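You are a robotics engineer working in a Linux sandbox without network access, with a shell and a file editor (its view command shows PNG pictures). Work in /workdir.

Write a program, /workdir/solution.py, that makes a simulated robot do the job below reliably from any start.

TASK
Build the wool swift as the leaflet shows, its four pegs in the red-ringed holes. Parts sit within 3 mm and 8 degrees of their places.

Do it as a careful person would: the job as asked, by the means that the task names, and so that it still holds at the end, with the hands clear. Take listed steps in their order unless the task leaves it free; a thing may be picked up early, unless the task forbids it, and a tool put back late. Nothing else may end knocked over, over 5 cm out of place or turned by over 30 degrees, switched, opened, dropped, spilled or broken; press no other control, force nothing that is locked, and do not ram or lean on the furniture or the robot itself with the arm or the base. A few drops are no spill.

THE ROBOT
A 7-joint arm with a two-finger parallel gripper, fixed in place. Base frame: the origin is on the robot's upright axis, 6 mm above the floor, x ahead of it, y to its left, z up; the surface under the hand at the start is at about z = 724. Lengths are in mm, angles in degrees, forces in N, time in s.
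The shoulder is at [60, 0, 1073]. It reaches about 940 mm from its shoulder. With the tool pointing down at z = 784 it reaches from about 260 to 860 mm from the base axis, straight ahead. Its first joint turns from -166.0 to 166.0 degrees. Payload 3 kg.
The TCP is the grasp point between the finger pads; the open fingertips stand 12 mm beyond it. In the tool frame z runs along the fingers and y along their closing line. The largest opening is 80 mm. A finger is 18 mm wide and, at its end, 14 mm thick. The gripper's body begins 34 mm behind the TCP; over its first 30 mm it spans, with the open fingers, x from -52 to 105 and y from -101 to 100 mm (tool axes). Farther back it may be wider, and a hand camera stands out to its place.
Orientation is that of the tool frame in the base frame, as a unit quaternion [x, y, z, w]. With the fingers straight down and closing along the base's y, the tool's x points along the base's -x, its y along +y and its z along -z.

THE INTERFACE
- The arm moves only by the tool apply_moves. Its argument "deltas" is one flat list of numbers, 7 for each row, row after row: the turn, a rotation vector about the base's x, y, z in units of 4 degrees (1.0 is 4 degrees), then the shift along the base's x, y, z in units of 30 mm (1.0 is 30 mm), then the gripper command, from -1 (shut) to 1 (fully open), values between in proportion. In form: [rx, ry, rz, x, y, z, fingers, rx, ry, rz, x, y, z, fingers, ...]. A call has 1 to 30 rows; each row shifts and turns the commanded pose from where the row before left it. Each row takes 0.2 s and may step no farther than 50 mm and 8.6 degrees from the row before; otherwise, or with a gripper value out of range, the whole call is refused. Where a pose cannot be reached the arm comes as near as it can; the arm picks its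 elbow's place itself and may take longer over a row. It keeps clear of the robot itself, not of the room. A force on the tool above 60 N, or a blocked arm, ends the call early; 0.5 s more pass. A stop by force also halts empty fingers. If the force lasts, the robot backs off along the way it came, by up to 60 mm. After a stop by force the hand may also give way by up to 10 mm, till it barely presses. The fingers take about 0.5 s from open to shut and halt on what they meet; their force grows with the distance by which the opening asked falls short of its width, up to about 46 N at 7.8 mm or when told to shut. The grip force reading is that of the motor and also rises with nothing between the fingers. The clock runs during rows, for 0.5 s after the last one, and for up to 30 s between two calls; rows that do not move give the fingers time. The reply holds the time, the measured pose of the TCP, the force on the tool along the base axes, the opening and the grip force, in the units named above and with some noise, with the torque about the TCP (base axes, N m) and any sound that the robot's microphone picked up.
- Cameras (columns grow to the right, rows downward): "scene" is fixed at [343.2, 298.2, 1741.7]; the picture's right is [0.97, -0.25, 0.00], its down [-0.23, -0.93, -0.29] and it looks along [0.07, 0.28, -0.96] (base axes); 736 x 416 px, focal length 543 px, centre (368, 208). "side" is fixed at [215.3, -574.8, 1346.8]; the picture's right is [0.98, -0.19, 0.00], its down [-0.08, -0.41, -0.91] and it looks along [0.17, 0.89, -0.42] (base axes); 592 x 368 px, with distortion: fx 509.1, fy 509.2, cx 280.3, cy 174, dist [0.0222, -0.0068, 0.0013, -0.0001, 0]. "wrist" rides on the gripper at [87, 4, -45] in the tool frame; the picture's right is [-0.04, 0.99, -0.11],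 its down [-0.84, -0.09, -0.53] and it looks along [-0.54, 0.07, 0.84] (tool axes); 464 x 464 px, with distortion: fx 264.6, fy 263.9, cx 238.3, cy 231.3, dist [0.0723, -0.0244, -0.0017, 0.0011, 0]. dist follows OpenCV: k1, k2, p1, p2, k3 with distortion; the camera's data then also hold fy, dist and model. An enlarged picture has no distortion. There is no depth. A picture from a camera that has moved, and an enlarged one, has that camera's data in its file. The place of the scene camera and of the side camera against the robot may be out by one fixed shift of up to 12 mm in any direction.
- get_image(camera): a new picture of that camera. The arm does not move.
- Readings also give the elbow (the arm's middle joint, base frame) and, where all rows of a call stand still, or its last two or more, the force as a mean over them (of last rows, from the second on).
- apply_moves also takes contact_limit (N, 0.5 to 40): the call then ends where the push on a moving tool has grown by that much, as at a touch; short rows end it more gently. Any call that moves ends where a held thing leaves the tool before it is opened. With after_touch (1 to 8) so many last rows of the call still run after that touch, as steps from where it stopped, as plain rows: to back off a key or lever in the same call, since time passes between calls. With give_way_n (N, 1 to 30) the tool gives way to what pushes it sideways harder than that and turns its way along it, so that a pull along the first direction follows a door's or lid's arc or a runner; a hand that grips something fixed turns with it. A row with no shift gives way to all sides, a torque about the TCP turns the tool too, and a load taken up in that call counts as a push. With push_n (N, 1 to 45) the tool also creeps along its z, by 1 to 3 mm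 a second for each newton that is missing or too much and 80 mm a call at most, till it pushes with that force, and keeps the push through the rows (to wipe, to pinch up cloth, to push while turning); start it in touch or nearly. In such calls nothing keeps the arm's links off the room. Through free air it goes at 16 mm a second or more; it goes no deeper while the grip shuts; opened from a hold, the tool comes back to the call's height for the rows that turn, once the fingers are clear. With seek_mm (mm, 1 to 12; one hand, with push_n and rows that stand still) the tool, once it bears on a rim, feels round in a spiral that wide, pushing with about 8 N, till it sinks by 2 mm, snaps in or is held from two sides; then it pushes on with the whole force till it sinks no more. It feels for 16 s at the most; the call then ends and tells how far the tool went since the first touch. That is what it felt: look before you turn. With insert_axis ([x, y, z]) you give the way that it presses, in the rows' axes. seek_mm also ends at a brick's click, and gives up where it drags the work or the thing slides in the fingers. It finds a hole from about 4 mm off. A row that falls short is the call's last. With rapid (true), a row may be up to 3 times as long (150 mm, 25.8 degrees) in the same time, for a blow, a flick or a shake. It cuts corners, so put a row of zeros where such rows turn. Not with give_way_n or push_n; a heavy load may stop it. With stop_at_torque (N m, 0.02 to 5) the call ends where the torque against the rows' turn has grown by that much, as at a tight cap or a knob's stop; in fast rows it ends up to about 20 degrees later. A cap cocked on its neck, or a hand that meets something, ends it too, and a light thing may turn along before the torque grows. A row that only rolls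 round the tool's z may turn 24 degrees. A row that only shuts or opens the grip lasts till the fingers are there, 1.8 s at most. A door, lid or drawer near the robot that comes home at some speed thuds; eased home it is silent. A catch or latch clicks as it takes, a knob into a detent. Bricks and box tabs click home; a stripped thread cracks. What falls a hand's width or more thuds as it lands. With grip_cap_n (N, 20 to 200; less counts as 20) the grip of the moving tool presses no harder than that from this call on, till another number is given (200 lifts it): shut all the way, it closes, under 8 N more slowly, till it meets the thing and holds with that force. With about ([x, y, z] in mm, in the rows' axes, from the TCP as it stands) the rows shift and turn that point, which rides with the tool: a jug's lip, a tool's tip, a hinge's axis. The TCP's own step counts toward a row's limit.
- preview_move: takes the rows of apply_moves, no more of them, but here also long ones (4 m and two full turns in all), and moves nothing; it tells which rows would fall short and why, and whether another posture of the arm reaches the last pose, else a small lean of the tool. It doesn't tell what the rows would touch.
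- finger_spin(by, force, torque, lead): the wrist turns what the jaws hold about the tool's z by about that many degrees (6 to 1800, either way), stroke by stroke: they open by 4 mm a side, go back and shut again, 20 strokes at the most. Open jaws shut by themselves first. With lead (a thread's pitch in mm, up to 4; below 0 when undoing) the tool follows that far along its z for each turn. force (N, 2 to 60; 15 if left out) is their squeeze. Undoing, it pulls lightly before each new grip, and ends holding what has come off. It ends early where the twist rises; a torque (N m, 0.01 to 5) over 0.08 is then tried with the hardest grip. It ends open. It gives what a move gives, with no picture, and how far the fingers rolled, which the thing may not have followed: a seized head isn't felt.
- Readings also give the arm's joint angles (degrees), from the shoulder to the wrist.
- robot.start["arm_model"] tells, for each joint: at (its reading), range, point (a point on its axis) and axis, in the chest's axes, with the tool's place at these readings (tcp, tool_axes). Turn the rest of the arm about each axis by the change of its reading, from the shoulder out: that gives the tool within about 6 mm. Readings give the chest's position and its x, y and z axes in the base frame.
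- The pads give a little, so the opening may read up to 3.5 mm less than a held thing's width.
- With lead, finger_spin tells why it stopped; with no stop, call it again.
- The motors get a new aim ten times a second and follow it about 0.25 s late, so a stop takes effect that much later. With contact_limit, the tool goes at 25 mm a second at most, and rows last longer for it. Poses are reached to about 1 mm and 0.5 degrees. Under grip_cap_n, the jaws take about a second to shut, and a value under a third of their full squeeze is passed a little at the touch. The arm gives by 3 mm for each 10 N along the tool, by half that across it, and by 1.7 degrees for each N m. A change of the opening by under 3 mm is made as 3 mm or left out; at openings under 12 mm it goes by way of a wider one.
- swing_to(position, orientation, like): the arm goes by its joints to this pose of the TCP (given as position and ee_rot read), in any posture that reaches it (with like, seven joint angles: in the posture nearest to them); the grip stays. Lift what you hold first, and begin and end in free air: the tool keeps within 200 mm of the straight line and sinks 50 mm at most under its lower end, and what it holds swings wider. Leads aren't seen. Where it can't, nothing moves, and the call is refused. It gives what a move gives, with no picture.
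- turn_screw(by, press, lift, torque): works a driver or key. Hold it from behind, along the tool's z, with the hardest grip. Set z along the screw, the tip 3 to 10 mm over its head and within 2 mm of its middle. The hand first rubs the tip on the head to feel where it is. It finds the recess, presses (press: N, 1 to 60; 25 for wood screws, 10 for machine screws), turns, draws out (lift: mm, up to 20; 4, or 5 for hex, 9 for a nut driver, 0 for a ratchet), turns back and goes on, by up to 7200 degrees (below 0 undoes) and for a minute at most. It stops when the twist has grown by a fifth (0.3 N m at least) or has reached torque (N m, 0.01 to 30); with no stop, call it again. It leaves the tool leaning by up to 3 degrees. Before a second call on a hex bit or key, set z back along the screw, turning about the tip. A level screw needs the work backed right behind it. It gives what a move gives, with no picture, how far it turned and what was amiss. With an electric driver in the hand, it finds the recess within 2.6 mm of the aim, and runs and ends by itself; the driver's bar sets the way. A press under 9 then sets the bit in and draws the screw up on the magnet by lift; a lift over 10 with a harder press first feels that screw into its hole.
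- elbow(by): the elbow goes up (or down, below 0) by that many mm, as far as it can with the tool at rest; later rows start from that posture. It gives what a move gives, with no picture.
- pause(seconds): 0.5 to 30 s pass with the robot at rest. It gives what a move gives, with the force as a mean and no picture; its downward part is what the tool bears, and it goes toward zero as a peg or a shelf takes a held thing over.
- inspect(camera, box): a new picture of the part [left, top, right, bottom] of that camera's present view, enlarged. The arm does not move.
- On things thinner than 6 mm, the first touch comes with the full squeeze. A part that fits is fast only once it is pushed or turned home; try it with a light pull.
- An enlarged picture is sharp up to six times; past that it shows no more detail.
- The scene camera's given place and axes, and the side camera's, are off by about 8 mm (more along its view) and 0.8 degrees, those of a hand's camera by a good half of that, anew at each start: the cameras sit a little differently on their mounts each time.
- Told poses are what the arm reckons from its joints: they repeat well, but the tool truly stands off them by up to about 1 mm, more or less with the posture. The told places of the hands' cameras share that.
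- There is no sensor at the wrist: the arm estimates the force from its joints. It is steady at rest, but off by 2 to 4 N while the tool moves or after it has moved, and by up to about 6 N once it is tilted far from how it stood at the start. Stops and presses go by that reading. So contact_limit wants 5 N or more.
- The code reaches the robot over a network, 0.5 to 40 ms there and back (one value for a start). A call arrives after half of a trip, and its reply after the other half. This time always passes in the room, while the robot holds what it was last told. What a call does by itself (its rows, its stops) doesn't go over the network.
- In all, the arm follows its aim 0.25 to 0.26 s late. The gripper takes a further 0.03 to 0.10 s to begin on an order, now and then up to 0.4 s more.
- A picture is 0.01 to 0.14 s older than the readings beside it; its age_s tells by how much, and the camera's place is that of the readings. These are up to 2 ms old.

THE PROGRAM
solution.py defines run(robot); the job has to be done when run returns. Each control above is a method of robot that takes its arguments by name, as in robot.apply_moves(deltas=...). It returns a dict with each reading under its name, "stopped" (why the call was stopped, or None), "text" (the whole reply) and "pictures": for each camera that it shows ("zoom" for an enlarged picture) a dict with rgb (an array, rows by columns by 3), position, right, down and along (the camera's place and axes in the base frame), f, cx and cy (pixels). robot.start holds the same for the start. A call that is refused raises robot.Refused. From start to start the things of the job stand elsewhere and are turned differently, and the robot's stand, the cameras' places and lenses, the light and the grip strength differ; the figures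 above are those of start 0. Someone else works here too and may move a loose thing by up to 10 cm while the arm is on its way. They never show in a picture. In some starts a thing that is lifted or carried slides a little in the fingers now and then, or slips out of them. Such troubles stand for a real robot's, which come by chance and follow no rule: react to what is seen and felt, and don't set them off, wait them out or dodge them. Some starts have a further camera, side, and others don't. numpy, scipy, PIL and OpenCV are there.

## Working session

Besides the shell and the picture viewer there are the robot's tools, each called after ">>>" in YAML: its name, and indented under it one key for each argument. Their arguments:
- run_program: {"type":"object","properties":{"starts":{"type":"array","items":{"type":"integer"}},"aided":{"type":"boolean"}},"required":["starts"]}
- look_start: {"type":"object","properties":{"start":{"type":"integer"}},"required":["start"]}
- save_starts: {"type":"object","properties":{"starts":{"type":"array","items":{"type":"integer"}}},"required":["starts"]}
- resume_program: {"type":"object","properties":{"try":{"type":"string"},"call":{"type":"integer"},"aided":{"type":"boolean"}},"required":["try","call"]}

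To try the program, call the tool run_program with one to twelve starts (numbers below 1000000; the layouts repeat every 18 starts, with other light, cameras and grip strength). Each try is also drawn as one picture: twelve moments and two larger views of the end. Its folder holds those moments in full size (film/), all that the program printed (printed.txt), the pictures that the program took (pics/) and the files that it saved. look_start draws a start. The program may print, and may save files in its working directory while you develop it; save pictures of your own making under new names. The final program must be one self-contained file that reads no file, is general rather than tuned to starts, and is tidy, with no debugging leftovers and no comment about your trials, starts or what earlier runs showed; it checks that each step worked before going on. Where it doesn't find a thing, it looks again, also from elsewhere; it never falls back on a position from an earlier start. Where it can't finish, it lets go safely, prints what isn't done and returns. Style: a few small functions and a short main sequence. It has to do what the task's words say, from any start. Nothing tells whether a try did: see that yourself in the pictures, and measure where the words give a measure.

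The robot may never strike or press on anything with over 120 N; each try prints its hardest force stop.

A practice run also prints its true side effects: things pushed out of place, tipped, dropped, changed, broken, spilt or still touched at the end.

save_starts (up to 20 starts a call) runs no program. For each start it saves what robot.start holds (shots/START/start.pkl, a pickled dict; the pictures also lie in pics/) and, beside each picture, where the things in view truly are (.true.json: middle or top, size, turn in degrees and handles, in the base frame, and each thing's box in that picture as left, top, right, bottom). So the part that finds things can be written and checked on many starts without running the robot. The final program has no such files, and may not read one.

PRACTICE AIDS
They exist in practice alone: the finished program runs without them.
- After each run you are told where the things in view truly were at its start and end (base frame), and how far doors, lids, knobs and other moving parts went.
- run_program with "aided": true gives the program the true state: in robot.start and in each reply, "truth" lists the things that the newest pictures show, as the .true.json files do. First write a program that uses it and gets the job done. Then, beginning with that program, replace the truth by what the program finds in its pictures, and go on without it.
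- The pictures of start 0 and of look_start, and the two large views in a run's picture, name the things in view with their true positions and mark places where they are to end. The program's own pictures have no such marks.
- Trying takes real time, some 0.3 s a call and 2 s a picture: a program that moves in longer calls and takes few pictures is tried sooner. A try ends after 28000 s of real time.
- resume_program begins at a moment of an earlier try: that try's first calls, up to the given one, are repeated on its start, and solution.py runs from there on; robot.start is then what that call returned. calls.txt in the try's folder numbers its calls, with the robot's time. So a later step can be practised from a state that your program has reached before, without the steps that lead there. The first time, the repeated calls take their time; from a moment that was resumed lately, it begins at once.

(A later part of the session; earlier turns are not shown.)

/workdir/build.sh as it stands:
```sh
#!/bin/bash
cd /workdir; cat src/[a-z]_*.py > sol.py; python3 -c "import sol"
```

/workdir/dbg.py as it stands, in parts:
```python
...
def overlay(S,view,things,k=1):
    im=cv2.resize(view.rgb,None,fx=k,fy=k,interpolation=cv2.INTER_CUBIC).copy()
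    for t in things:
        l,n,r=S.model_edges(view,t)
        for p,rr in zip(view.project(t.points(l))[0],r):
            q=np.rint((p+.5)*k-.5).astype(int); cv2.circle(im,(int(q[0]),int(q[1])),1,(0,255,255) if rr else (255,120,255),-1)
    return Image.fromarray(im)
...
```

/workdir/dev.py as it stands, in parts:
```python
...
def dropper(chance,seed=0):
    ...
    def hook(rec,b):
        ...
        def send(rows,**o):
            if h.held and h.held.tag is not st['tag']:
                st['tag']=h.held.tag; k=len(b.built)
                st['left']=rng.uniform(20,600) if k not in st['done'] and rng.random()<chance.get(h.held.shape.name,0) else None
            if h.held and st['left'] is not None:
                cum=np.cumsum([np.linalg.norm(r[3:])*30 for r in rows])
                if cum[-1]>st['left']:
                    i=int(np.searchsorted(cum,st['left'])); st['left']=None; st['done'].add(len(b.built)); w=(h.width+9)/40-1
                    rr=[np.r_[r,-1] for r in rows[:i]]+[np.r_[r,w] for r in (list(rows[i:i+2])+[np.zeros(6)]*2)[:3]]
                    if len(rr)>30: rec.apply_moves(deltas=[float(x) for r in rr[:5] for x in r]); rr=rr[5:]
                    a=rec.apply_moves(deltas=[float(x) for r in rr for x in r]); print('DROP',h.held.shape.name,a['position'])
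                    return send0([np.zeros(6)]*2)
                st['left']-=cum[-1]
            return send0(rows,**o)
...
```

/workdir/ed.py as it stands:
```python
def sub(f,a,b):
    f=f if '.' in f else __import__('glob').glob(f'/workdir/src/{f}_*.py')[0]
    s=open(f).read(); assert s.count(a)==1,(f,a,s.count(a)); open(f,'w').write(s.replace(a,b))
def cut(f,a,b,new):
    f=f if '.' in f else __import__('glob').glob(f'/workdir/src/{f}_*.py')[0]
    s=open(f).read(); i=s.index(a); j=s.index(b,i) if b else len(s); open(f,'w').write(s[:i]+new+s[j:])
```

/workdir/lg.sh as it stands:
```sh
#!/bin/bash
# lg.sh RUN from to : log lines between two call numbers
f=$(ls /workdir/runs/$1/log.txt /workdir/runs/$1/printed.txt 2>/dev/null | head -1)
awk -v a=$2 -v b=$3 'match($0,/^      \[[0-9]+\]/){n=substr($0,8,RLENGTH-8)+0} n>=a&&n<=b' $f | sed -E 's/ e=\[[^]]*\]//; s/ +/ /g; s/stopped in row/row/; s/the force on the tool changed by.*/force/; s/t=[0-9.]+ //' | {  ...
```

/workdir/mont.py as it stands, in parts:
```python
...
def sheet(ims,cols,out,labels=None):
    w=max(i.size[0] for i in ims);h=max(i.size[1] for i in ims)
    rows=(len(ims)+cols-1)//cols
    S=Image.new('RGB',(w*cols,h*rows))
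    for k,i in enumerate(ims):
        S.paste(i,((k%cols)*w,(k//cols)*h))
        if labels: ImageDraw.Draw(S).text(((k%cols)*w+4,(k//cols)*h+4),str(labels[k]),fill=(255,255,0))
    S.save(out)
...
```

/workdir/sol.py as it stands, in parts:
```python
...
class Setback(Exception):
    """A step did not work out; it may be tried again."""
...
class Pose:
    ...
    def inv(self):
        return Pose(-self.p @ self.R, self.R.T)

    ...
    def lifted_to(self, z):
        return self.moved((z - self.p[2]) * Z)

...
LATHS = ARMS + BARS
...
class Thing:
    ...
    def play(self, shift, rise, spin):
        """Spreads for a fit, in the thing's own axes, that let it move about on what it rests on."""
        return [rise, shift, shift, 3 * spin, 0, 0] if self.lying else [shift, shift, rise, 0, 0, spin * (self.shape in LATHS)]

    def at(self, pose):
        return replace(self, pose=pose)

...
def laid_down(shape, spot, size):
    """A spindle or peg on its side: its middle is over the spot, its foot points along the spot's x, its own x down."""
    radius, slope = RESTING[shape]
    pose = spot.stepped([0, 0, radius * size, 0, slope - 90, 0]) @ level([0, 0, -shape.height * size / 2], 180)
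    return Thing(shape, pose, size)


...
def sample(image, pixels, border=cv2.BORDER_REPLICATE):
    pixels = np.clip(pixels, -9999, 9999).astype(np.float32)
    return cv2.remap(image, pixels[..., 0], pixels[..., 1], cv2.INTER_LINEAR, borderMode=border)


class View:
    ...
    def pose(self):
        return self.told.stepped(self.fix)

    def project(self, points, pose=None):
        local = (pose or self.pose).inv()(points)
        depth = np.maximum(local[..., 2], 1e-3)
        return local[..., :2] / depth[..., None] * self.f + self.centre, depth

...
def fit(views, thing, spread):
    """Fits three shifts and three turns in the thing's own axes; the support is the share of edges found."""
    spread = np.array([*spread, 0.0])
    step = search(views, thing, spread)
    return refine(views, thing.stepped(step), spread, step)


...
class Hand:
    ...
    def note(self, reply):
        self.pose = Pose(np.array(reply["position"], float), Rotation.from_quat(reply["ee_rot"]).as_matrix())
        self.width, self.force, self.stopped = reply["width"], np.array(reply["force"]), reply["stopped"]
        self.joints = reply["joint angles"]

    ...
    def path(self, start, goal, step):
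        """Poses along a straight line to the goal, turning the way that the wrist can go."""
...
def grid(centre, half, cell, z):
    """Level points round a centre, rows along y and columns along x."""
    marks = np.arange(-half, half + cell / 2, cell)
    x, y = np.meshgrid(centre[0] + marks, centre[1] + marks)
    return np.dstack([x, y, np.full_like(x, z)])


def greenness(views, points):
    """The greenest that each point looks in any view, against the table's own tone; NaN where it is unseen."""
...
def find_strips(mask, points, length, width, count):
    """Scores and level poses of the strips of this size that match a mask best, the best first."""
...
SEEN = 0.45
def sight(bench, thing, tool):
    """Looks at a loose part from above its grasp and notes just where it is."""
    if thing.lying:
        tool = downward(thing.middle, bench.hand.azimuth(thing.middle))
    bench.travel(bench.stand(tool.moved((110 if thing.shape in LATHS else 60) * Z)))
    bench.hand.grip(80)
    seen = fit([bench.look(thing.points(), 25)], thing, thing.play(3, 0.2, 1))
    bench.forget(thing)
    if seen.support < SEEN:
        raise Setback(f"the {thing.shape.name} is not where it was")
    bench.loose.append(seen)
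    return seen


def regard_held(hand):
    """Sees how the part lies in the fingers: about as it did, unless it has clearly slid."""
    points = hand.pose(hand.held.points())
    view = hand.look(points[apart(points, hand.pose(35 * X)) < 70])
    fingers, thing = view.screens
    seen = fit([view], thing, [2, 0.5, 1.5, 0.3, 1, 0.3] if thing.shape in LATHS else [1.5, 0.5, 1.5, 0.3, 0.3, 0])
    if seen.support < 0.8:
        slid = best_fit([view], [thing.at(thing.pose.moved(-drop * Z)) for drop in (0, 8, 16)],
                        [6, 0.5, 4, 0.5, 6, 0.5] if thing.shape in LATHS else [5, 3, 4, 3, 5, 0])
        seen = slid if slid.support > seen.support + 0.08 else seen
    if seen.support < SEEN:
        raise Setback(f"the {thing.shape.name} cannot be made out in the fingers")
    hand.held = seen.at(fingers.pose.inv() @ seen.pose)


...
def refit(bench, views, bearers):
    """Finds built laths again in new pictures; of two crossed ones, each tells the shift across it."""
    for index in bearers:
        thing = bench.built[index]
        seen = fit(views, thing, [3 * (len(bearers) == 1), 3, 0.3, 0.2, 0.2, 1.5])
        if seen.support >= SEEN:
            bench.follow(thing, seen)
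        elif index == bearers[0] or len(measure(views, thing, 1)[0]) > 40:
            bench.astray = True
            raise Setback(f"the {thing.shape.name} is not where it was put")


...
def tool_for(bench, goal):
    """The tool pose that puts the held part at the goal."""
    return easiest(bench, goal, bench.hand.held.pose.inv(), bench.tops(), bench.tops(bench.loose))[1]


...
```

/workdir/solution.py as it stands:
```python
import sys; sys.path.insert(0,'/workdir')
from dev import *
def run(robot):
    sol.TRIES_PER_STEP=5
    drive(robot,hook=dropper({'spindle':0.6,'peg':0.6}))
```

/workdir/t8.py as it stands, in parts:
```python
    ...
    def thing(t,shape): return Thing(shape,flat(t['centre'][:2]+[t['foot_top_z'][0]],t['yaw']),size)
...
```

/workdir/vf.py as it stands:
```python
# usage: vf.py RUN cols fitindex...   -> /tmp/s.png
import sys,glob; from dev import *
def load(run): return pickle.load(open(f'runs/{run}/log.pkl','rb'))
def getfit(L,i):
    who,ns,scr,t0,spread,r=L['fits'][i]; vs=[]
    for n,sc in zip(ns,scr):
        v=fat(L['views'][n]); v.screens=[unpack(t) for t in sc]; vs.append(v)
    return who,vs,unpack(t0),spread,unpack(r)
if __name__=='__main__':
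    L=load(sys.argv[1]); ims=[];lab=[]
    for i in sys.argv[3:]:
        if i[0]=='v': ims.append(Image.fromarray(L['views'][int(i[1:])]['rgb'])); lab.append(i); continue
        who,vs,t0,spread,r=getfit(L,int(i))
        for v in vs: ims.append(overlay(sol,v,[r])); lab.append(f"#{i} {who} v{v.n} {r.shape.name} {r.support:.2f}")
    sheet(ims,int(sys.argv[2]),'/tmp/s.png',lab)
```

```bash
cd /workdir && cat > t15.py <<'E'
import sys; from vf import *
ims=[];lab=[]
for s in sys.argv[1:]:
    L=load(s); n=max(L['views']); ims.append(Image.fromarray(L['views'][n]['rgb']).resize((696,696),Image.LANCZOS)); lab.append(f'{s} v{n}')
sheet(ims,2,'/tmp/s.png',lab)
E
python3 t15.py 021_start19 021_start26 021_start27 021_start29; ./lg.sh 021_start19 100 114
```

```text
 [101] apply n=5 p=[372.1, 604.2, 822.1] F=[0.8, 1.0, -0.3] w=80.0 
 fit#43 refit [100, 102] base bar p=[351.55 507.08 729.01] yaw=128.1 tilsup=0.99 d=[-0. 0.34 -0.29] [ 0.04 -0.02 0.01]
 fit#44 check_part [100, 102] cross bar p=[352.11 505.83 728.81] yaw=-142.0 tilsup=0.99 d=[ 0.32 1.33 -0.49] [-0.02 0.17 -0.02]
 misfit 1.46
== call 102: step 2 spindle
 [103] apply n=14 p=[583.8, 141.0, 851.1] F=[-1.5, 2.9, -2.0] w=80.0 
 fit#45 sight [104] spindle p=[583.08 142.01 733.3 ] yaw=0.0 tilsup=0.85 d=[-0.42 0.11 0. ] [0. 0. 0.]
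 [105] apply n=2 p=[584.3, 141.3, 851.2] F=[-1.2, 2.0, -1.6] w=21.3 
 [106] apply n=2 p=[583.9, 141.8, 826.9] F=[0.6, 0.3, -0.7] w=21.3 
 [107] apply {'contact_limit': 10} n=10 p=[584.1, 141.8, 791.1] F=[0.0, 3.5, 0.1] w=21.3 
 [108] apply n=2 p=[584.1, 141.6, 791.1] F=[-0.1, 3.7, -0.4] w=7.8 
 [109] apply {'contact_limit': 20} n=7 p=[582.8, 141.5, 821.4] F=[0.8, 2.0, -0.1] w=7.8 
 fit#46 regard_held [110] spindle p=[582.24 141.69 763.39] yaw=45.0 tilsup=0.78 d=[ 0.48 0.48 -0.09] [-0.03 -0.01 -0. ]
 fit#47 regard_held [110] spindle p=[582.31 141.84 763.37] yaw=45.0 tilsup=0.80 d=[ 0.63 0.54 -0.1 ] [ 0.08 -0.16 -0. ]
 fit#48 regard_held [110] spindle p=[580.04 139.45 757.56] yaw=45.0 tilsup=0.69 d=[-2.67 0.45 2.08] [-0.09 4.78 -0. ]
 fit#49 regard_held [110] spindle p=[585.87 145.68 746.88] yaw=45.0 tilsup=0.74 d=[ 5.87 0.73 -0.59] [ 0.26 -6.29 0.01]
 [111] apply n=2 p=[582.9, 141.5, 831.9] F=[-1.1, 3.8, 0.2] w=7.8 
 [112] apply n=18 p=[553.1, 210.3, 831.8] F=[-1.0, 0.7, 1.5] w=0.0 STOP row 4: the held thing left the tool; the commanded pose is 
Setback with the spindle: the spindle slipped out of the fingers
== call 112: step 2 spindle
 [113] apply n=7 p=[552.5, 210.7, 1059.2] F=[0.4, 0.4, -0.3] w=0.0 
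 [114] apply n=2 p=[552.4, 210.6, 1059.3] F=[0.4, 0.4, -0.2] w=80.0 
```

View /tmp/s.png

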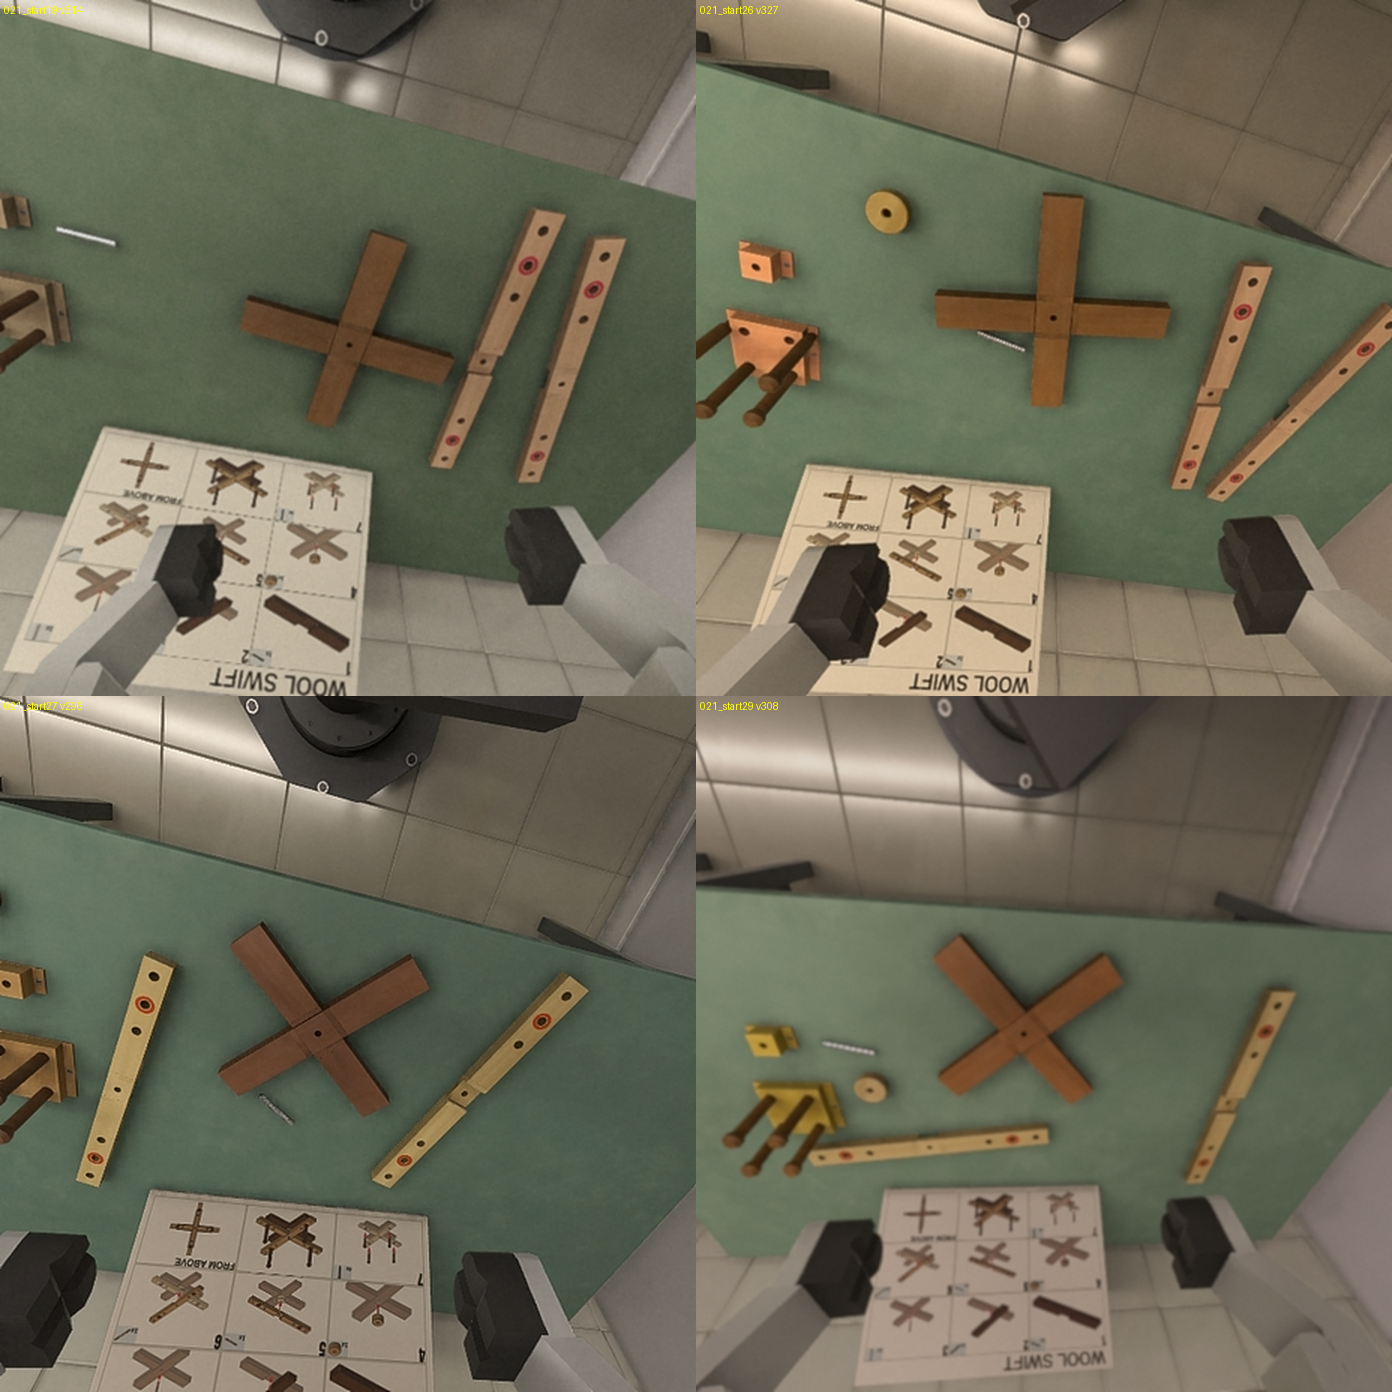

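```bash
cd /workdir && for s in 19 26 27 29; do echo "## $s"; awk '/DROP|slipped/{f=1} f' runs/021_start$s/log.txt | grep -E 'lying_rods|find_round|best_fit|Setback' | head -9 | cut -c1-150; done
```

```text
## 19
Setback with the spindle: the spindle slipped out of the fingers
   fit#62 lying_rods [128, 130, 132] spindle p=[659.34 277.5  733.29] yaw=-163.9 tilt=90.0 sup=0.67 d=[-0.05 -4.66  5.84] [2.55 0.   0.  ]
   fit#63 lying_rods [128, 130, 132] spindle p=[610.06 232.28 733.28] yaw=16.1 tilt=90.0 sup=0.69 d=[-0.04  7.52 -5.73] [2.37 0.   0.  ]
   fit#64 lying_rods [128, 130, 132] spindle p=[701.01 289.48 733.24] yaw=173.6 tilt=90.0 sup=0.33 d=[-0.   -0.93 -0.38] [-1.32  0.    0.  ]
   fit#65 lying_rods [128, 130, 132] spindle p=[640.19 262.21 733.23] yaw=-6.4 tilt=90.0 sup=0.43 d=[ 0.   -1.    0.69] [-1.97  0.    0.  ]
   fit#66 lying_rods [134, 136, 138] spindle p=[671.21 287.87 733.28] yaw=-168.9 tilt=90.0 sup=0.55 d=[-0.04 -6.17 -6.58] [-2.33  0.    0.  ]
   fit#67 lying_rods [134, 136, 138] spindle p=[621.93 242.91 733.27] yaw=11.1 tilt=90.0 sup=0.55 d=[-0.04  3.41  6.86] [-2.4  0.   0. ]
   fit#68 lying_rods [134, 136, 138] spindle p=[737.96 215.92 733.32] yaw=-168.9 tilt=90.0 sup=0.49 d=[-0.08  3.87 -6.96] [-2.25  0.    0.  ]
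   fit#69 lying_rods [134, 136, 138] spindle p=[679.92 163.27 733.3 ] yaw=11.1 tilt=90.0 sup=0.46 d=[-0.06 -6.89 -4.41] [-2.15 -0.    0.  ]
## 26
Setback with the spindle: the spindle slipped out of the fingers
Setback with the spindle: the arm did not get to [ 340.  503. 1063.] (None)
   fit#74 lying_rods [147, 149, 151] spindle p=[318.69 533.08 736.87] yaw=-81.4 tilt=90.0 sup=0.48 d=[-0.03 -0.76  0.78] [-0.14  0.    0.  ]
   fit#75 lying_rods [147, 149, 151] spindle p=[359.69 479.94 736.88] yaw=98.6 tilt=90.0 sup=0.48 d=[-0.03  0.58 -0.79] [-0.16  0.    0.  ]
   fit#76 lying_rods [147, 149, 151] spindle p=[348.6  648.96 736.87] yaw=-178.9 tilt=90.0 sup=0.19 d=[-0.02 -4.86 -0.85] [6.02 0.   0.  ]
   fit#77 lying_rods [147, 149, 151] spindle p=[292.11 615.02 736.87] yaw=1.1 tilt=90.0 sup=0.17 d=[-0.02  3.71  2.07] [-3.36  0.    0.  ]
   fit#78 lying_rods [153, 155, 157] spindle p=[601.98 443.21 736.86] yaw=-66.4 tilt=90.0 sup=0.32 d=[-0.01  0.2  -2.66] [0.95 0.   0.  ]
   fit#79 lying_rods [153, 155, 157] spindle p=[654.61 401.44 736.85] yaw=113.6 tilt=90.0 sup=0.33 d=[-0.    0.9   2.61] [1. 0. 0.]
   fit#80 lying_rods [153, 155, 157] spindle p=[600.65 451.84 736.78] yaw=-166.4 tilt=90.0 sup=0.56 d=[ 0.06 -8.33  1.44] [-5.61  0.    0.  ]
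## 27
Setback with the spindle: the spindle slipped out of the fingers
Setback with the spindle: the arm did not get to [ 546.  -30. 1065.] (None)
   fit#63 lying_rods [148, 150, 152] spindle p=[660.4    0.97 739.33] yaw=-161.4 tilt=90.0 sup=0.49 d=[-0.03 -0.32 -0.53] [-0. -0.  0.]
   fit#64 lying_rods [148, 150, 152] spindle p=[615.62 -47.98 739.33] yaw=18.6 tilt=90.0 sup=0.49 d=[-0.02  0.26  0.53] [-0.07  0.   -0.  ]
   fit#65 lying_rods [148, 150, 152] spindle p=[557.02  98.2  739.28] yaw=-163.9 tilt=90.0 sup=0.51 d=[0.02 4.85 1.75] [4.73 0.   0.  ]
   fit#66 lying_rods [148, 150, 152] spindle p=[506.22  55.21 739.3 ] yaw=16.1 tilt=90.0 sup=0.53 d=[ 0.    0.66 -1.72] [ 4.84  0.   -0.  ]
   fit#67 lying_rods [154, 156, 158] spindle p=[ 563.71 -292.21  739.31] yaw=-36.4 tilt=90.0 sup=0.65 d=[-0.01  3.83 -8.07] [-1.36  0.    0.  ]
   fit#68 lying_rods [154, 156, 158] spindle p=[ 629.67 -299.35  739.31] yaw=143.6 tilt=90.0 sup=0.64 d=[-0.01 -5.37  8.09] [-1.3 -0.  -0. ]
   fit#69 lying_rods [154, 156, 158] spindle p=[ 569.47 -390.86  739.26] yaw=-36.4 tilt=90.0 sup=0.47 d=[ 0.05 -6.18  5.11] [-1.32 -0.    0.  ]
## 29
Setback with the spindle: the spindle slipped out of the fingers
Setback with the spindle: the arm did not get to [ 568.  263. 1057.] (None)
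   fit#70 lying_rods [154, 156, 158] spindle p=[697.2  338.92 731.19] yaw=-161.4 tilt=90.0 sup=0.74 d=[ 0.01 -6.45 -2.09] [-1.53  0.   -0.  ]
   fit#71 lying_rods [154, 156, 158] spindle p=[651.51 286.19 731.19] yaw=18.6 tilt=90.0 sup=0.75 d=[0.01 4.51 2.08] [-1.69  0.    0.  ]
   fit#72 lying_rods [154, 156, 158] spindle p=[555.7  296.14 731.21] yaw=-83.9 tilt=90.0 sup=0.30 d=[-0.    0.16  1.01] [1.34 0.   0.  ]
   fit#73 lying_rods [154, 156, 158] spindle p=[594.93 238.7  731.23] yaw=96.1 tilt=90.0 sup=0.38 d=[-0.03  0.66 -0.84] [-1.17  0.   -0.  ]
   fit#74 lying_rods [160, 162, 164] spindle p=[753.97 415.42 731.2 ] yaw=-61.4 tilt=90.0 sup=0.50 d=[-0.   -0.78  0.11] [0.63 0.   0.  ]
   fit#75 lying_rods [160, 162, 164] spindle p=[812.42 377.37 731.2 ] yaw=118.6 tilt=90.0 sup=0.49 d=[ 0.    1.46 -0.12] [ 0.52 -0.    0.  ]
   fit#76 lying_rods [160, 162, 164] spindle p=[786.18 284.91 731.19] yaw=-158.9 tilt=90.0 sup=0.40 d=[ 0.02  6.56 -7.85] [0.68 0.   0.  ]
```

```bash
cd /workdir && cat > t16.py <<'E'
import sys; from vf import *
ims=[];lab=[]
for a in sys.argv[2:]:
    s,i=a.split(':'); L=load(s)
    for j in i.split(','):
        if j[0]=='v': ims.append(Image.fromarray(L['views'][int(j[1:])]['rgb'])); lab.append(s+j); continue
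        who,vs,t0,spread,r=getfit(L,int(j))
        for v in vs: ims.append(overlay(sol,v,[r])); lab.append(f"{s} #{j} {who} v{v.n} {r.shape.name} {r.support:.2f}")
sheet(ims,int(sys.argv[1]),'/tmp/s.png',lab)
E
python3 t16.py 3 021_start19:62 021_start26:74 021_start29:73
```

```text
(no output)
```

View /tmp/s.png

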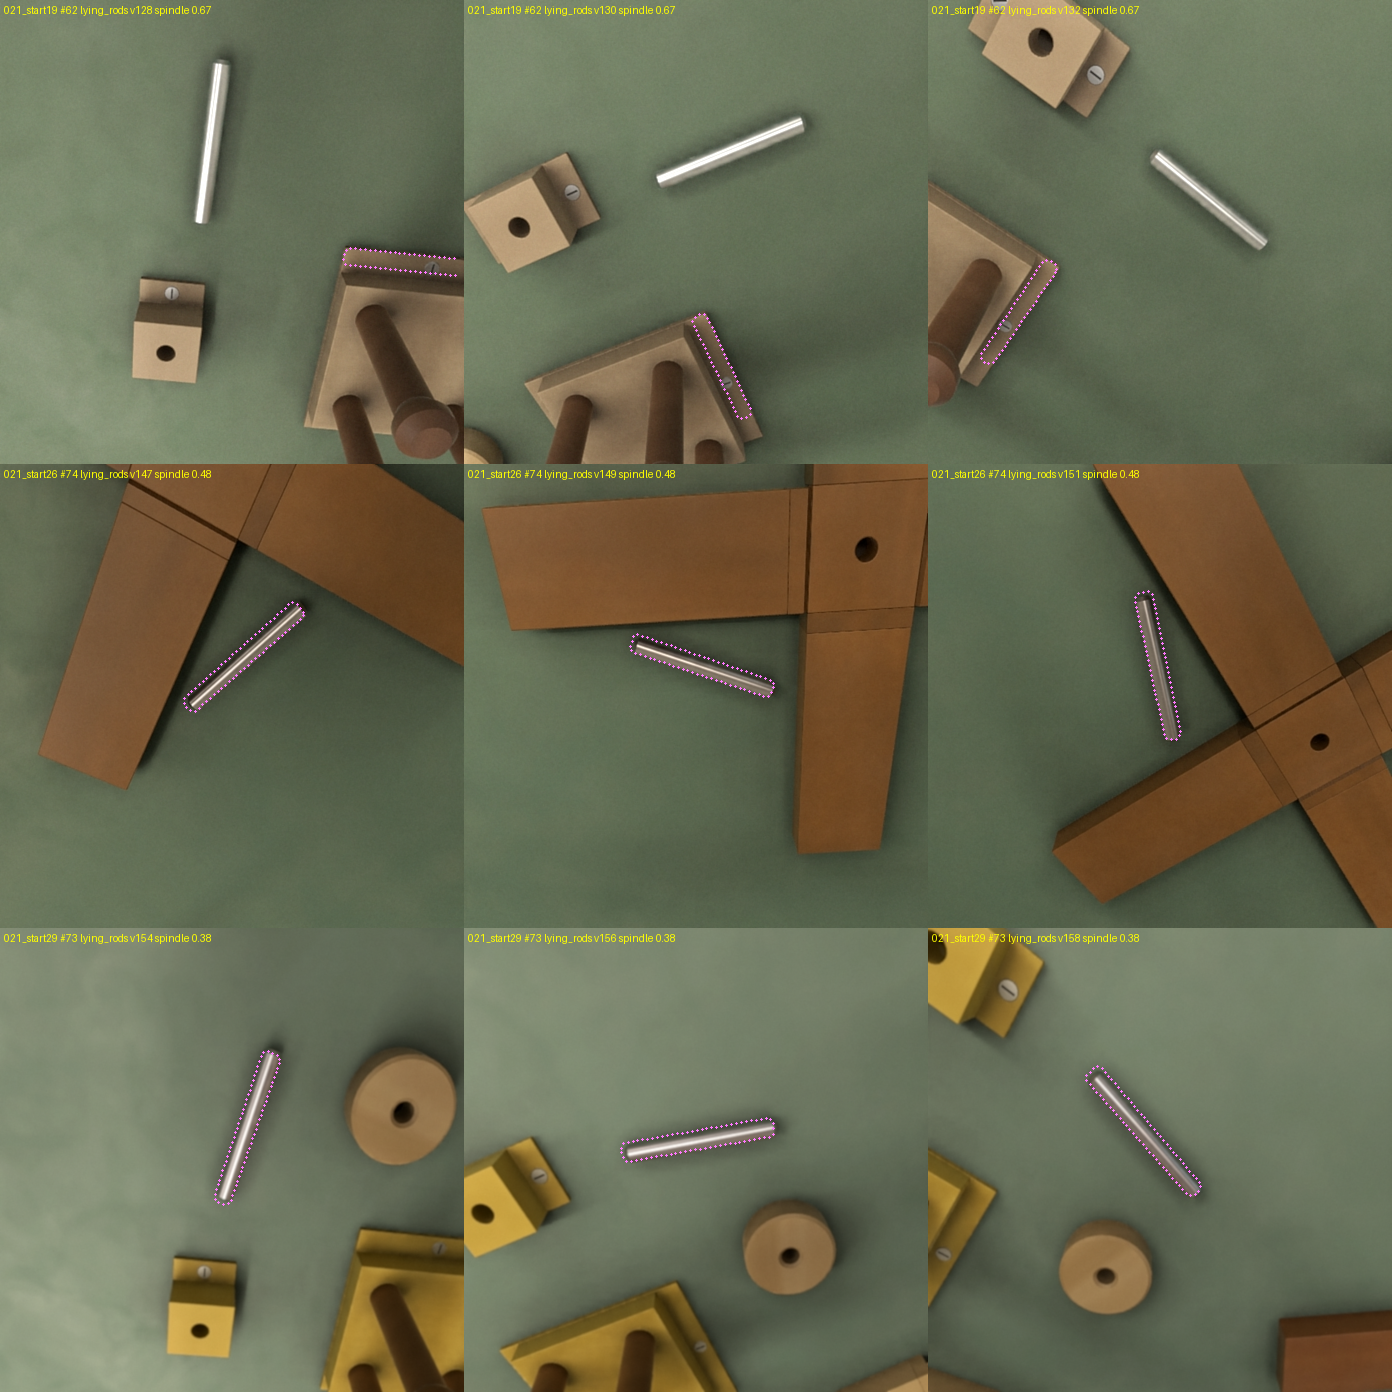

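```bash
cd /workdir && ./lg.sh 021_start24 184 239 | grep -v find_standing | cut -c1-170
```

```text
 [184] apply {'contact_limit': 10} n=10 p=[512.9, 364.6, 750.8] F=[2.4, 1.1, 0.2] w=20.7 
 [185] apply n=2 p=[512.9, 364.4, 750.8] F=[2.5, 1.6, 0.4] w=6.5 
 [186] apply {'contact_limit': 20} n=6 p=[512.7, 364.1, 781.2] F=[1.4, 0.9, -1.1] w=6.5 
 [187] apply n=9 p=[419.6, 279.9, 779.1] F=[-0.6, -0.9, 1.3] w=6.5 
 [188] apply n=2 p=[419.7, 279.8, 768.9] F=[2.2, -0.4, -0.2] w=6.5 
 fit#85 regard_held [189] spindle p=[450.23 267.72 759.38] yaw=-160.2 tilsup=0.66 d=[ 0.11 -0.08 0.38] [-0.05 -0.01 -0. ]
 fit#86 regard_held [189] spindle p=[449.76 267.95 758.83] yaw=172.0 tilsup=0.63 d=[ 0.67 -0.11 0.9 ] [-0.21 -0.3 -0. ]
 fit#87 regard_held [189] spindle p=[444.16 270.18 759.58] yaw=-24.2 tilsup=0.49 d=[-8.07 -0.07 6.94] [-0.23 2.55 -0. ]
 fit#88 regard_held [189] spindle p=[450.74 266.66 749.44] yaw=158.3 tilsup=0.36 d=[-5.95 0.73 -0.48] [ 0.95 -6.06 -0.01]
 [190] apply n=3 p=[420.3, 279.5, 756.6] F=[1.9, 2.2, 1.5] w=6.5 
 [191] apply {'contact_limit': 7} n=4 p=[420.1, 279.7, 751.1] F=[2.3, 2.5, 2.5] w=6.5 
 [192] apply n=2 p=[420.1, 279.7, 751.1] F=[2.2, 2.1, 2.8] w=21.5 
 [193] apply n=7 p=[420.1, 279.9, 790.7] F=[0.7, 0.0, -0.2] w=21.5 
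== call 193: step 2 spindle
 [194] apply n=18 p=[420.4, 280.0, 800.9] F=[0.8, 1.8, 1.3] w=21.5 
 [195] apply n=2 p=[420.4, 280.0, 801.2] F=[1.4, 1.9, 0.5] w=79.2 
 fit#89 sight [196] spindle p=[451.41 266.58 741.05] yaw=129.0 tilsup=0.92 d=[ 0.01 0.56 -0.62] [0.19 0. 0. ]
 [197] apply n=2 p=[420.4, 280.0, 801.2] F=[1.4, 1.9, 0.6] w=21.1 
 [198] apply n=24 p=[392.4, 291.5, 787.8] F=[1.1, 0.5, -0.2] w=21.1 
 [199] apply {'contact_limit': 10} n=10 p=[392.9, 291.9, 752.4] F=[3.1, 1.4, 1.8] w=21.1 
 [200] apply n=2 p=[392.8, 291.9, 752.4] F=[2.9, 1.4, 1.8] w=6.5 
 [201] apply {'contact_limit': 20} n=7 p=[392.8, 290.7, 782.6] F=[-2.1, 0.4, -0.8] w=6.5 
 fit#90 regard_held [202] spindle p=[450.14 266.19 771.37] yaw=17.0 tilsup=0.43 d=[0.39 0.9 0.98] [-0.18 0.01 0. ]
 fit#91 regard_held [202] spindle p=[450.41 265.16 768.99] yaw=-11.4 tilsup=0.50 d=[2.76 1.76 0.36] [ 0.76 0.94 -0.05]
 fit#92 regard_held [202] spindle p=[452.36 264.36 761.81] yaw=-17.6 tilsup=0.78 d=[ 1.96 1.75 -1.75] [ 0.92 1.97 -0.01]
 fit#93 regard_held [202] spindle p=[454.18 265.12 756.41] yaw=42.4 tilsup=0.48 d=[-0.63 0.35 -3.16] [ 1.37 -0.08 -0.1 ]
 [203] apply n=3 p=[392.4, 290.9, 812.1] F=[1.4, 0.6, 1.2] w=6.5 
 [204] apply n=20 p=[447.8, 508.9, 858.2] F=[2.7, -0.2, 1.6] w=6.5 
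 [206] apply n=7 p=[317.2, 501.2, 855.6] F=[0.6, 0.6, 2.0] w=6.5 
 fit#94 refit [205, 207] base bar p=[381.53 515.44 736.93] yaw=48.7 tilsup=0.93 d=[-0. -0.39 -0.17] [-0.07 0.02 0.06]
 fit#95 refit [205, 207] cross bar p=[381.55 515.46 737. ] yaw=138.5 tilsup=0.86 d=[ 0. -0.02 -0.1 ] [ 0.07 0.01 -0.22]
 [208] apply n=4 p=[384.1, 491.4, 838.0] F=[3.7, 3.3, 1.8] w=6.5 
 fit#96 regard_held [209] spindle p=[383.01 514.25 772.6 ] yaw=93.6 tilsup=0.48 d=[-0.55 -0.9 -0.92] [ 0.13 -0. -0. ]
 fit#97 regard_held [209] spindle p=[383.44 507.36 774.41] yaw=93.6 tilsup=0.89 d=[-7.44 -0.91 0.93] [-0.14 -3.29 -0.01]
 fit#98 regard_held [209] spindle p=[383.35 508.74 768.73] yaw=93.6 tilsup=0.77 d=[-6.04 -0.9 3.24] [-0.11 -4.26 -0.01]
 fit#99 regard_held [209] spindle p=[383.42 508.44 759.12] yaw=93.6 tilsup=0.69 d=[-6.36 -0.95 1.64] [-0.13 -3.93 0. ]
 [210] apply n=3 p=[381.9, 503.1, 826.2] F=[0.8, 0.7, 1.9] w=6.5 
 [211] apply {'contact_limit': 7} n=13 p=[382.2, 502.7, 820.7] F=[2.5, 0.4, 2.8] w=6.5 STOP row 6: force
 [212] apply n=3 p=[382.3, 502.8, 829.0] F=[1.4, 0.7, 1.6] w=6.5 
 [213] apply n=2 p=[383.1, 503.6, 825.2] F=[1.3, -0.1, 0.2] w=6.5 
 [214] apply n=2 p=[384.6, 502.5, 825.2] F=[2.2, 0.0, 0.5] w=6.5 
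 [215] apply n=2 p=[383.6, 503.7, 825.1] F=[2.2, 0.3, 1.5] w=6.5 
 [216] apply n=2 p=[384.4, 502.6, 825.0] F=[3.4, -0.2, 2.9] w=6.5 
 [217] apply {'contact_limit': 7} n=12 p=[383.6, 503.0, 820.6] F=[1.1, 0.3, 1.4] w=6.5 STOP row 6: force
 [218] apply n=3 p=[384.2, 502.8, 829.3] F=[1.4, -0.4, 1.6] w=6.5 
 [219] apply n=2 p=[383.1, 504.6, 825.2] F=[1.0, -0.1, 3.1] w=6.5 
 [220] apply {'contact_limit': 7} n=13 p=[383.1, 504.3, 820.5] F=[2.9, 0.4, 1.3] w=6.5 STOP row 6: force
 [221] apply n=3 p=[383.1, 504.6, 829.3] F=[2.0, 0.9, 1.0] w=6.5 
 [222] apply n=2 p=[380.8, 504.1, 826.0] F=[0.9, 2.2, 1.5] w=6.5 
 [223] apply {'contact_limit': 7} n=13 p=[381.3, 503.6, 820.6] F=[2.4, 1.0, 3.0] w=6.5 STOP row 6: force
 [224] apply n=3 p=[381.2, 503.9, 829.8] F=[0.4, 0.6, 1.7] w=6.5 
 [225] apply n=2 p=[380.8, 502.4, 825.7] F=[1.6, 1.4, 2.3] w=6.5 
 [226] apply {'contact_limit': 7} n=13 p=[381.3, 502.4, 820.5] F=[2.1, 0.7, 2.1] w=6.5 STOP row 6: force
 [227] apply n=3 p=[381.0, 502.2, 829.1] F=[0.5, 3.1, 1.8] w=6.5 
 [228] apply n=2 p=[382.4, 501.0, 825.0] F=[-1.1, 1.7, 2.1] w=6.5 
 [229] apply n=2 p=[382.4, 501.0, 825.1] F=[-0.9, 1.8, 2.0] w=6.5 
 [230] apply n=2 p=[383.6, 502.0, 825.0] F=[-0.8, 1.6, 2.0] w=6.5 
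 [231] apply n=2 p=[382.4, 501.0, 826.1] F=[0.9, 1.4, 1.8] w=6.5 
 [232] apply {'contact_limit': 7} n=13 p=[382.5, 501.5, 820.6] F=[0.1, 0.8, 2.6] w=6.5 STOP row 5: force
 [233] apply n=3 p=[382.5, 501.7, 829.6] F=[2.7, -0.6, 2.4] w=6.5 
Setback with the spindle: the spindle did not go in
 [234] apply n=2 p=[382.2, 501.4, 841.4] F=[2.6, 1.7, 1.4] w=6.5 
 [235] apply n=20 p=[391.9, 291.2, 841.5] F=[1.3, 0.5, 1.8] w=0.0 STOP row 20: the held thing left the tool; the commanded pose is 
Setback with the spindle: the spindle slipped out of the fingers
 [236] apply n=7 p=[392.4, 291.0, 1067.1] F=[3.3, 0.3, -1.0] w=0.0 
Not fitted: spindle, spacer disc, lower arm, upper arm, peg, peg, peg, peg
 [237] apply n=21 p=[302.0, 389.2, 1156.5] F=[0.1, 0.4, 2.1] w=0.0 
END built 2 cpu 39.251278247
```

```bash
cd /workdir && python3 t16.py 3 021_start24:85,90,92,96,97,v209
```

```text
(no output)
```

View /tmp/s.png

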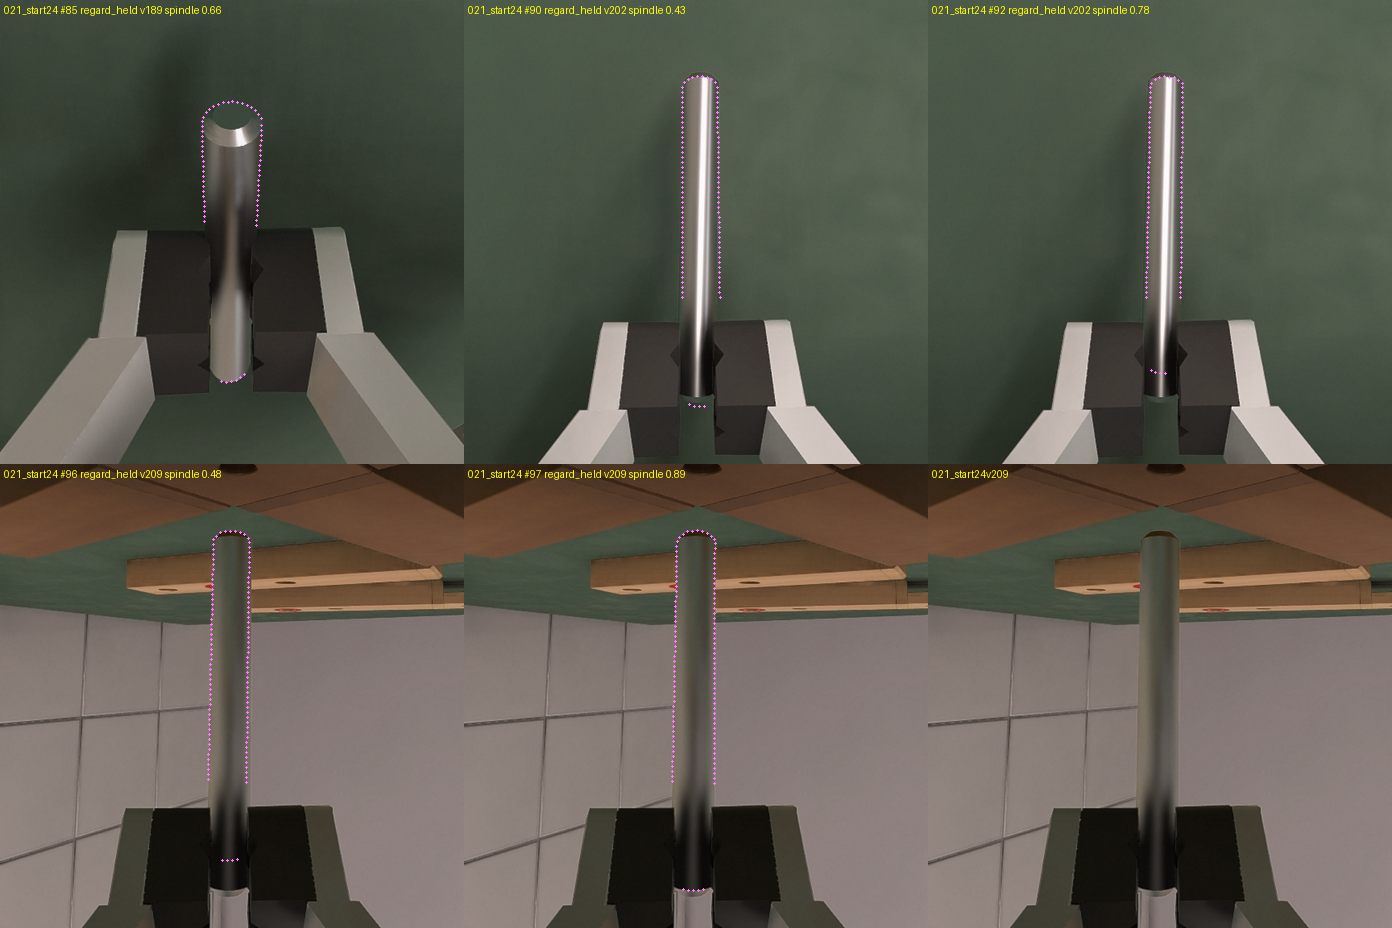

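```bash
cd /workdir && cp -r src src_v3 && cat > /tmp/e.py <<'E'
import sys; sys.path.insert(0,'/workdir')
from ed import *
sub('f','''    """Sees how the part lies in the fingers: about as it did, unless it has clearly slid."""
    points = hand.pose(hand.held.points())
''','''    """Sees how an upright part lies in the fingers: about as it did, unless it has clearly slid."""
    hand = bench.hand
    if bench.shifting and hand.held.shape in LATHS or hand.held.at(hand.pose @ hand.held.pose).lying:
        return
    points = hand.pose(hand.held.points())
''')
sub('f','def regard_held(hand):','def regard_held(bench):')
sub('f','''    if seen.support < SEEN:
        raise Setback(f"the {thing.shape.name} cannot be made out in the fingers")
    hand.held = seen.at(fingers.pose.inv() @ seen.pose)
''','''    if seen.support >= SEEN:
        hand.held = seen.at(fingers.pose.inv() @ seen.pose)
    elif not bench.shifting:
        bench.shifting = True
        raise Setback(f"the {thing.shape.name} does not lie in the fingers as it should")
''')
sub('f','''    if bench.shifting and hand.held.shape in LATHS or hand.held.at(hand.pose @ hand.held.pose).lying:''','''    if hand.held.at(hand.pose @ hand.held.pose).lying:''')
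sub('f','''    regard_held(hand)
    tool = tool_for(bench, goal)
''','''    regard_held(bench)
    tool = tool_for(bench, goal)
''')
sub('f','''    regard_held(hand)
    if index:''','''    regard_held(bench)
    if index:''')
sub('dev.py',"return send0([np.zeros(6)]*2)","h.note(a); h.aim=h.pose; return send0([np.zeros(6)]*2)")
E
python3 /tmp/e.py && ./build.sh && cp sol.py solution.py
```

```text
(no output)
```

>>> run_program:
  starts: [28,30]

```text
start 28: the program ran to its end; ended at 480 s after 339 calls; force stops 0; side effects: none; picture: runs/022_start28/film.png
truly, at the start (base frame, mm): 
truly, at the end (base frame, mm): swift base bar middle [260.0, 520.0, 744.0], turned 60.0 degrees; swift cross bar middle [260.0, 521.0, 744.0], turned -30.0 degrees; steel spindle middle [260.0, 521.0, 772.0], turned 3.0 degrees; swift spacer disc middle [259.0, 521.0, 765.0], turned -176.0 degrees; swift arm middle [260.0, 521.0, 784.0], turned -119.0 degrees; swift arm middle [261.0, 521.0, 784.0], turned -29.0 degrees; swift peg middle [331.0, 645.0, 832.0], turned 49.0 degrees; swift peg middle [190.0, 397.0, 832.0], turned -22.0 degrees; swift peg middle [386.0, 452.0, 832.0], turned -24.0 degrees; swift peg middle [136.0, 590.0, 832.0], turned -69.0 degrees; wool swift leaflet middle [523.0, 790.0, 867.0], turned -42.0 degrees
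Setback with the cross bar: the arm did not get to [475. 380. 750.] (stopped in row 7: the force on the tool changed by as much as was asked; the commanded pose now lies on the row's line, as far along as the tool got)
The wool swift is built.

start 30: the program ran to its end; ended at 430 s after 316 calls; force stops 0; side effects: none; picture: runs/022_start30/film.png
truly, at the start (base frame, mm): 
truly, at the end (base frame, mm): swift base bar middle [379.0, 498.0, 742.0], turned 27.0 degrees; swift cross bar middle [379.0, 498.0, 742.0], turned 117.0 degrees; steel spindle middle [380.0, 498.0, 767.0], turned -17.0 degrees; swift spacer disc middle [380.0, 498.0, 760.0], turned 43.0 degrees; swift arm middle [380.0, 499.0, 778.0], turned 27.0 degrees; swift arm middle [380.0, 498.0, 778.0], turned -63.0 degrees; swift peg middle [264.0, 440.0, 823.0], turned 38.0 degrees; swift peg middle [320.0, 614.0, 822.0], turned 28.0 degrees; swift peg middle [497.0, 558.0, 822.0], turned -38.0 degrees; swift peg middle [440.0, 382.0, 822.0], turned -34.0 degrees
The wool swift is built.
```

```bash
cd /workdir && cp sol.py safe_1.py && cat t14.py && cat > t17.py <<'E'
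from vf import *
for s,i,p in (('021_start19',62,None),('021_start26',74,0),('021_start27',63,0),('021_start29',73,0),('021_start24',89,0)):
    L=load(s); who,vs,t0,sp,r=getfit(L,i)
    if p is None:
        pts=sol.grid([560,240],100,1.5,733); g=sol.greenness(vs,pts); st=sol.find_strips((g<-.1)&(g>-.3),pts,66,5,2); print(st)
        r=sol.fit(vs,sol.laid_down(sol.SPINDLE,st[0][1].lifted_to(729.3),r.size),r.play(3,.2,1)); print(r.support)
    ys=np.arange(-9,9.1,1); P=np.array([[r.points([0,y,z]) for y in ys] for z in np.arange(8,60,2.)])
    print(s)
    for v in vs:
        tone=np.percentile(v.green[::8,::8],85)
        print('  g',np.round(100*(sol.sample(v.green,v.project(P)[0]).mean(0)-tone)).astype(int),round(tone,2))
        print('  L',np.round(sol.sample(v.rgb.astype(np.float32),v.project(P)[0]).mean((0,2))).astype(int))
E
python3 t17.py
```

```text
from vf import *
def bench_at(L,call,k=0):
    class R: start=L['start']
    b=sol.Bench(sol.Hand(R)); restore(b,[s for n,s in L['states'] if n==call][k]); return b
def explain(b,thing,goal):
    rest=[t for t in b.loose if t is not thing]; tops=b.tops(rest+b.built)
    for hold,price in sol.holds(thing,goal):
        for nm,t in (('take',thing),('fit ',goal)):
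            c,tool=sol.easiest(b,t,hold,tops,None if t is thing else b.tops(rest))
            print(nm,hold.p.round(),round(hold.tilt),round(c,1),b.hand.slack(tool).round(),sol.gaps(tool,[sol.Thing(sol.gripper(sol.opening_for(t)),tool,1.),b.hand.wrist(tool)],tops).round())
if __name__=='__main__':
    L=load(sys.argv[1]); n=next(n for n,s in L['states'] if len(s['loose'])==10); b=bench_at(L,n)
    for t in b.loose: print(desc(t))
    t=next(t for t in b.loose if t.shape is sol.CROSS_BAR); site=next(t.pose for t in b.loose if t.shape is sol.BASE_BAR)
    explain(b,t,sol.swift_at(site,b.size)[1])
[(np.float64(0.9752562642097473), Pose(p=array([532., 218., 733.]), R=array([[-0.64, -0.77,  0.  ],
       [ 0.77, -0.64,  0.  ],
       [ 0.  ,  0.  ,  1.  ]]))), (np.float64(0.7530612349510193), Pose(p=array([643., 206., 733.]), R=array([[-0.61, -0.79,  0.  ],
       [ 0.79, -0.61,  0.  ],
       [ 0.  ,  0.  ,  1.  ]])))]
0.46233104805541436
021_start19
  g [ -1  -2  -2  -2  -3  -3  -7 -10 -10 -10 -12 -13 -12  -9  -4  -4  -3  -4  -3] 0.1
  L [102  98  94  91  87  86 117 206 247 255 174 153 142 102  59  65  73  78  81]
  g [ -1  -1  -2  -2  -2  -2  -6 -10 -11 -11 -12 -14 -13 -10  -5  -3  -2  -2  -2] 0.11
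  L [101  96  93  89  83  83 105 164 250 253 215 154 155 120  78  77  81  83  86]
  g [ -1  -1  -1  -1  -2  -2  -6 -11 -13 -13 -13 -14 -14 -10  -5  -2  -2  -2  -2] 0.11
  L [ 98  94  90  86  81  80 101 143 189 235 176 151 151 118  72  73  76  80  83]
021_start26
  g [ -4  -5  -5  -6  -7  -7 -10 -19 -20 -19 -18 -21 -21 -18 -10  -4  -2  -2  -2] 0.12
  L [ 64  62  61  58  55  51  46  44 118 143 199 105 108  94  61  60  62  64  66]
  g [ -4  -4  -4  -5  -6  -6 -10 -18 -20 -20 -21 -22 -21 -17  -7  -2  -1  -1  -1] 0.13
  L [ 64  62  61  57  52  49  48  59 105 157 161 113 116  92  67  70  72  75  77]
  g [ -4  -4  -4  -5  -5  -6 -12 -18 -20 -21 -22 -22 -21 -15  -6  -2  -2  -1  -1] 0.13
  L [ 62  60  59  56  53  51  48  76 105 133 103 105 106  74  58  63  66  69  72]
021_start27
  g [ -1  -1  -1  -1   0  -2  -6 -12 -16 -18 -18 -18 -18 -16 -10  -3  -1  -1   0] 0.15
  L [ 60  55  49  41  34  37  49  71 100 101 126  94 110 107  66  58  60  63  66]
  g [ -1  -1   0   0   0  -6 -12 -17 -19 -20 -20 -19 -18 -15  -7  -2  -1  -1  -1] 0.15
  L [ 57  50  43  34  29  49  70  91 100 103 106 113 116  98  55  59  60  63  65]
  g [ -1  -1  -2  -2  -2  -6 -15 -19 -21 -21 -20 -20 -17 -10  -3  -1   0  -1  -1] 0.16
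  L [ 65  60  54  46  40  49  72  94  98 101 109 115 106  69  61  64  67  70  73]
021_start29
  g [ -3  -3  -3  -4  -6 -12 -18 -18 -14 -11 -13 -14  -9  -4  -3  -3  -2  -2  -2] 0.08
  L [ 94  91  88  84  80  75  97 115 169 237 187 136  81  81  88  93  97 100 104]
  g [ -2  -2  -2  -3  -9 -18 -20 -17 -13 -13 -14 -11  -5  -3  -3  -2  -2  -2  -1] 0.09
  L [ 94  91  89  86  81  96 111 136 224 195 149  93  72  76  85  93  98 102 106]
  g [ -2  -2  -2  -3  -8 -17 -21 -20 -17 -15 -13  -9  -5  -2  -2  -2  -2  -2  -1] 0.1
  L [ 85  82  79  77  75  86 105 109 153 172 125  99  72  73  80  86  91  95  99]
021_start24
  g [ -3  -3  -3  -5 -18 -22 -22 -22 -17 -17 -18 -15  -9  -2  -1  -3  -2  -1  -1] 0.15
  L [ 49  49  49  48  92 120 114 125 235 242 167  94  76  61  38  39  47  51  55]
```

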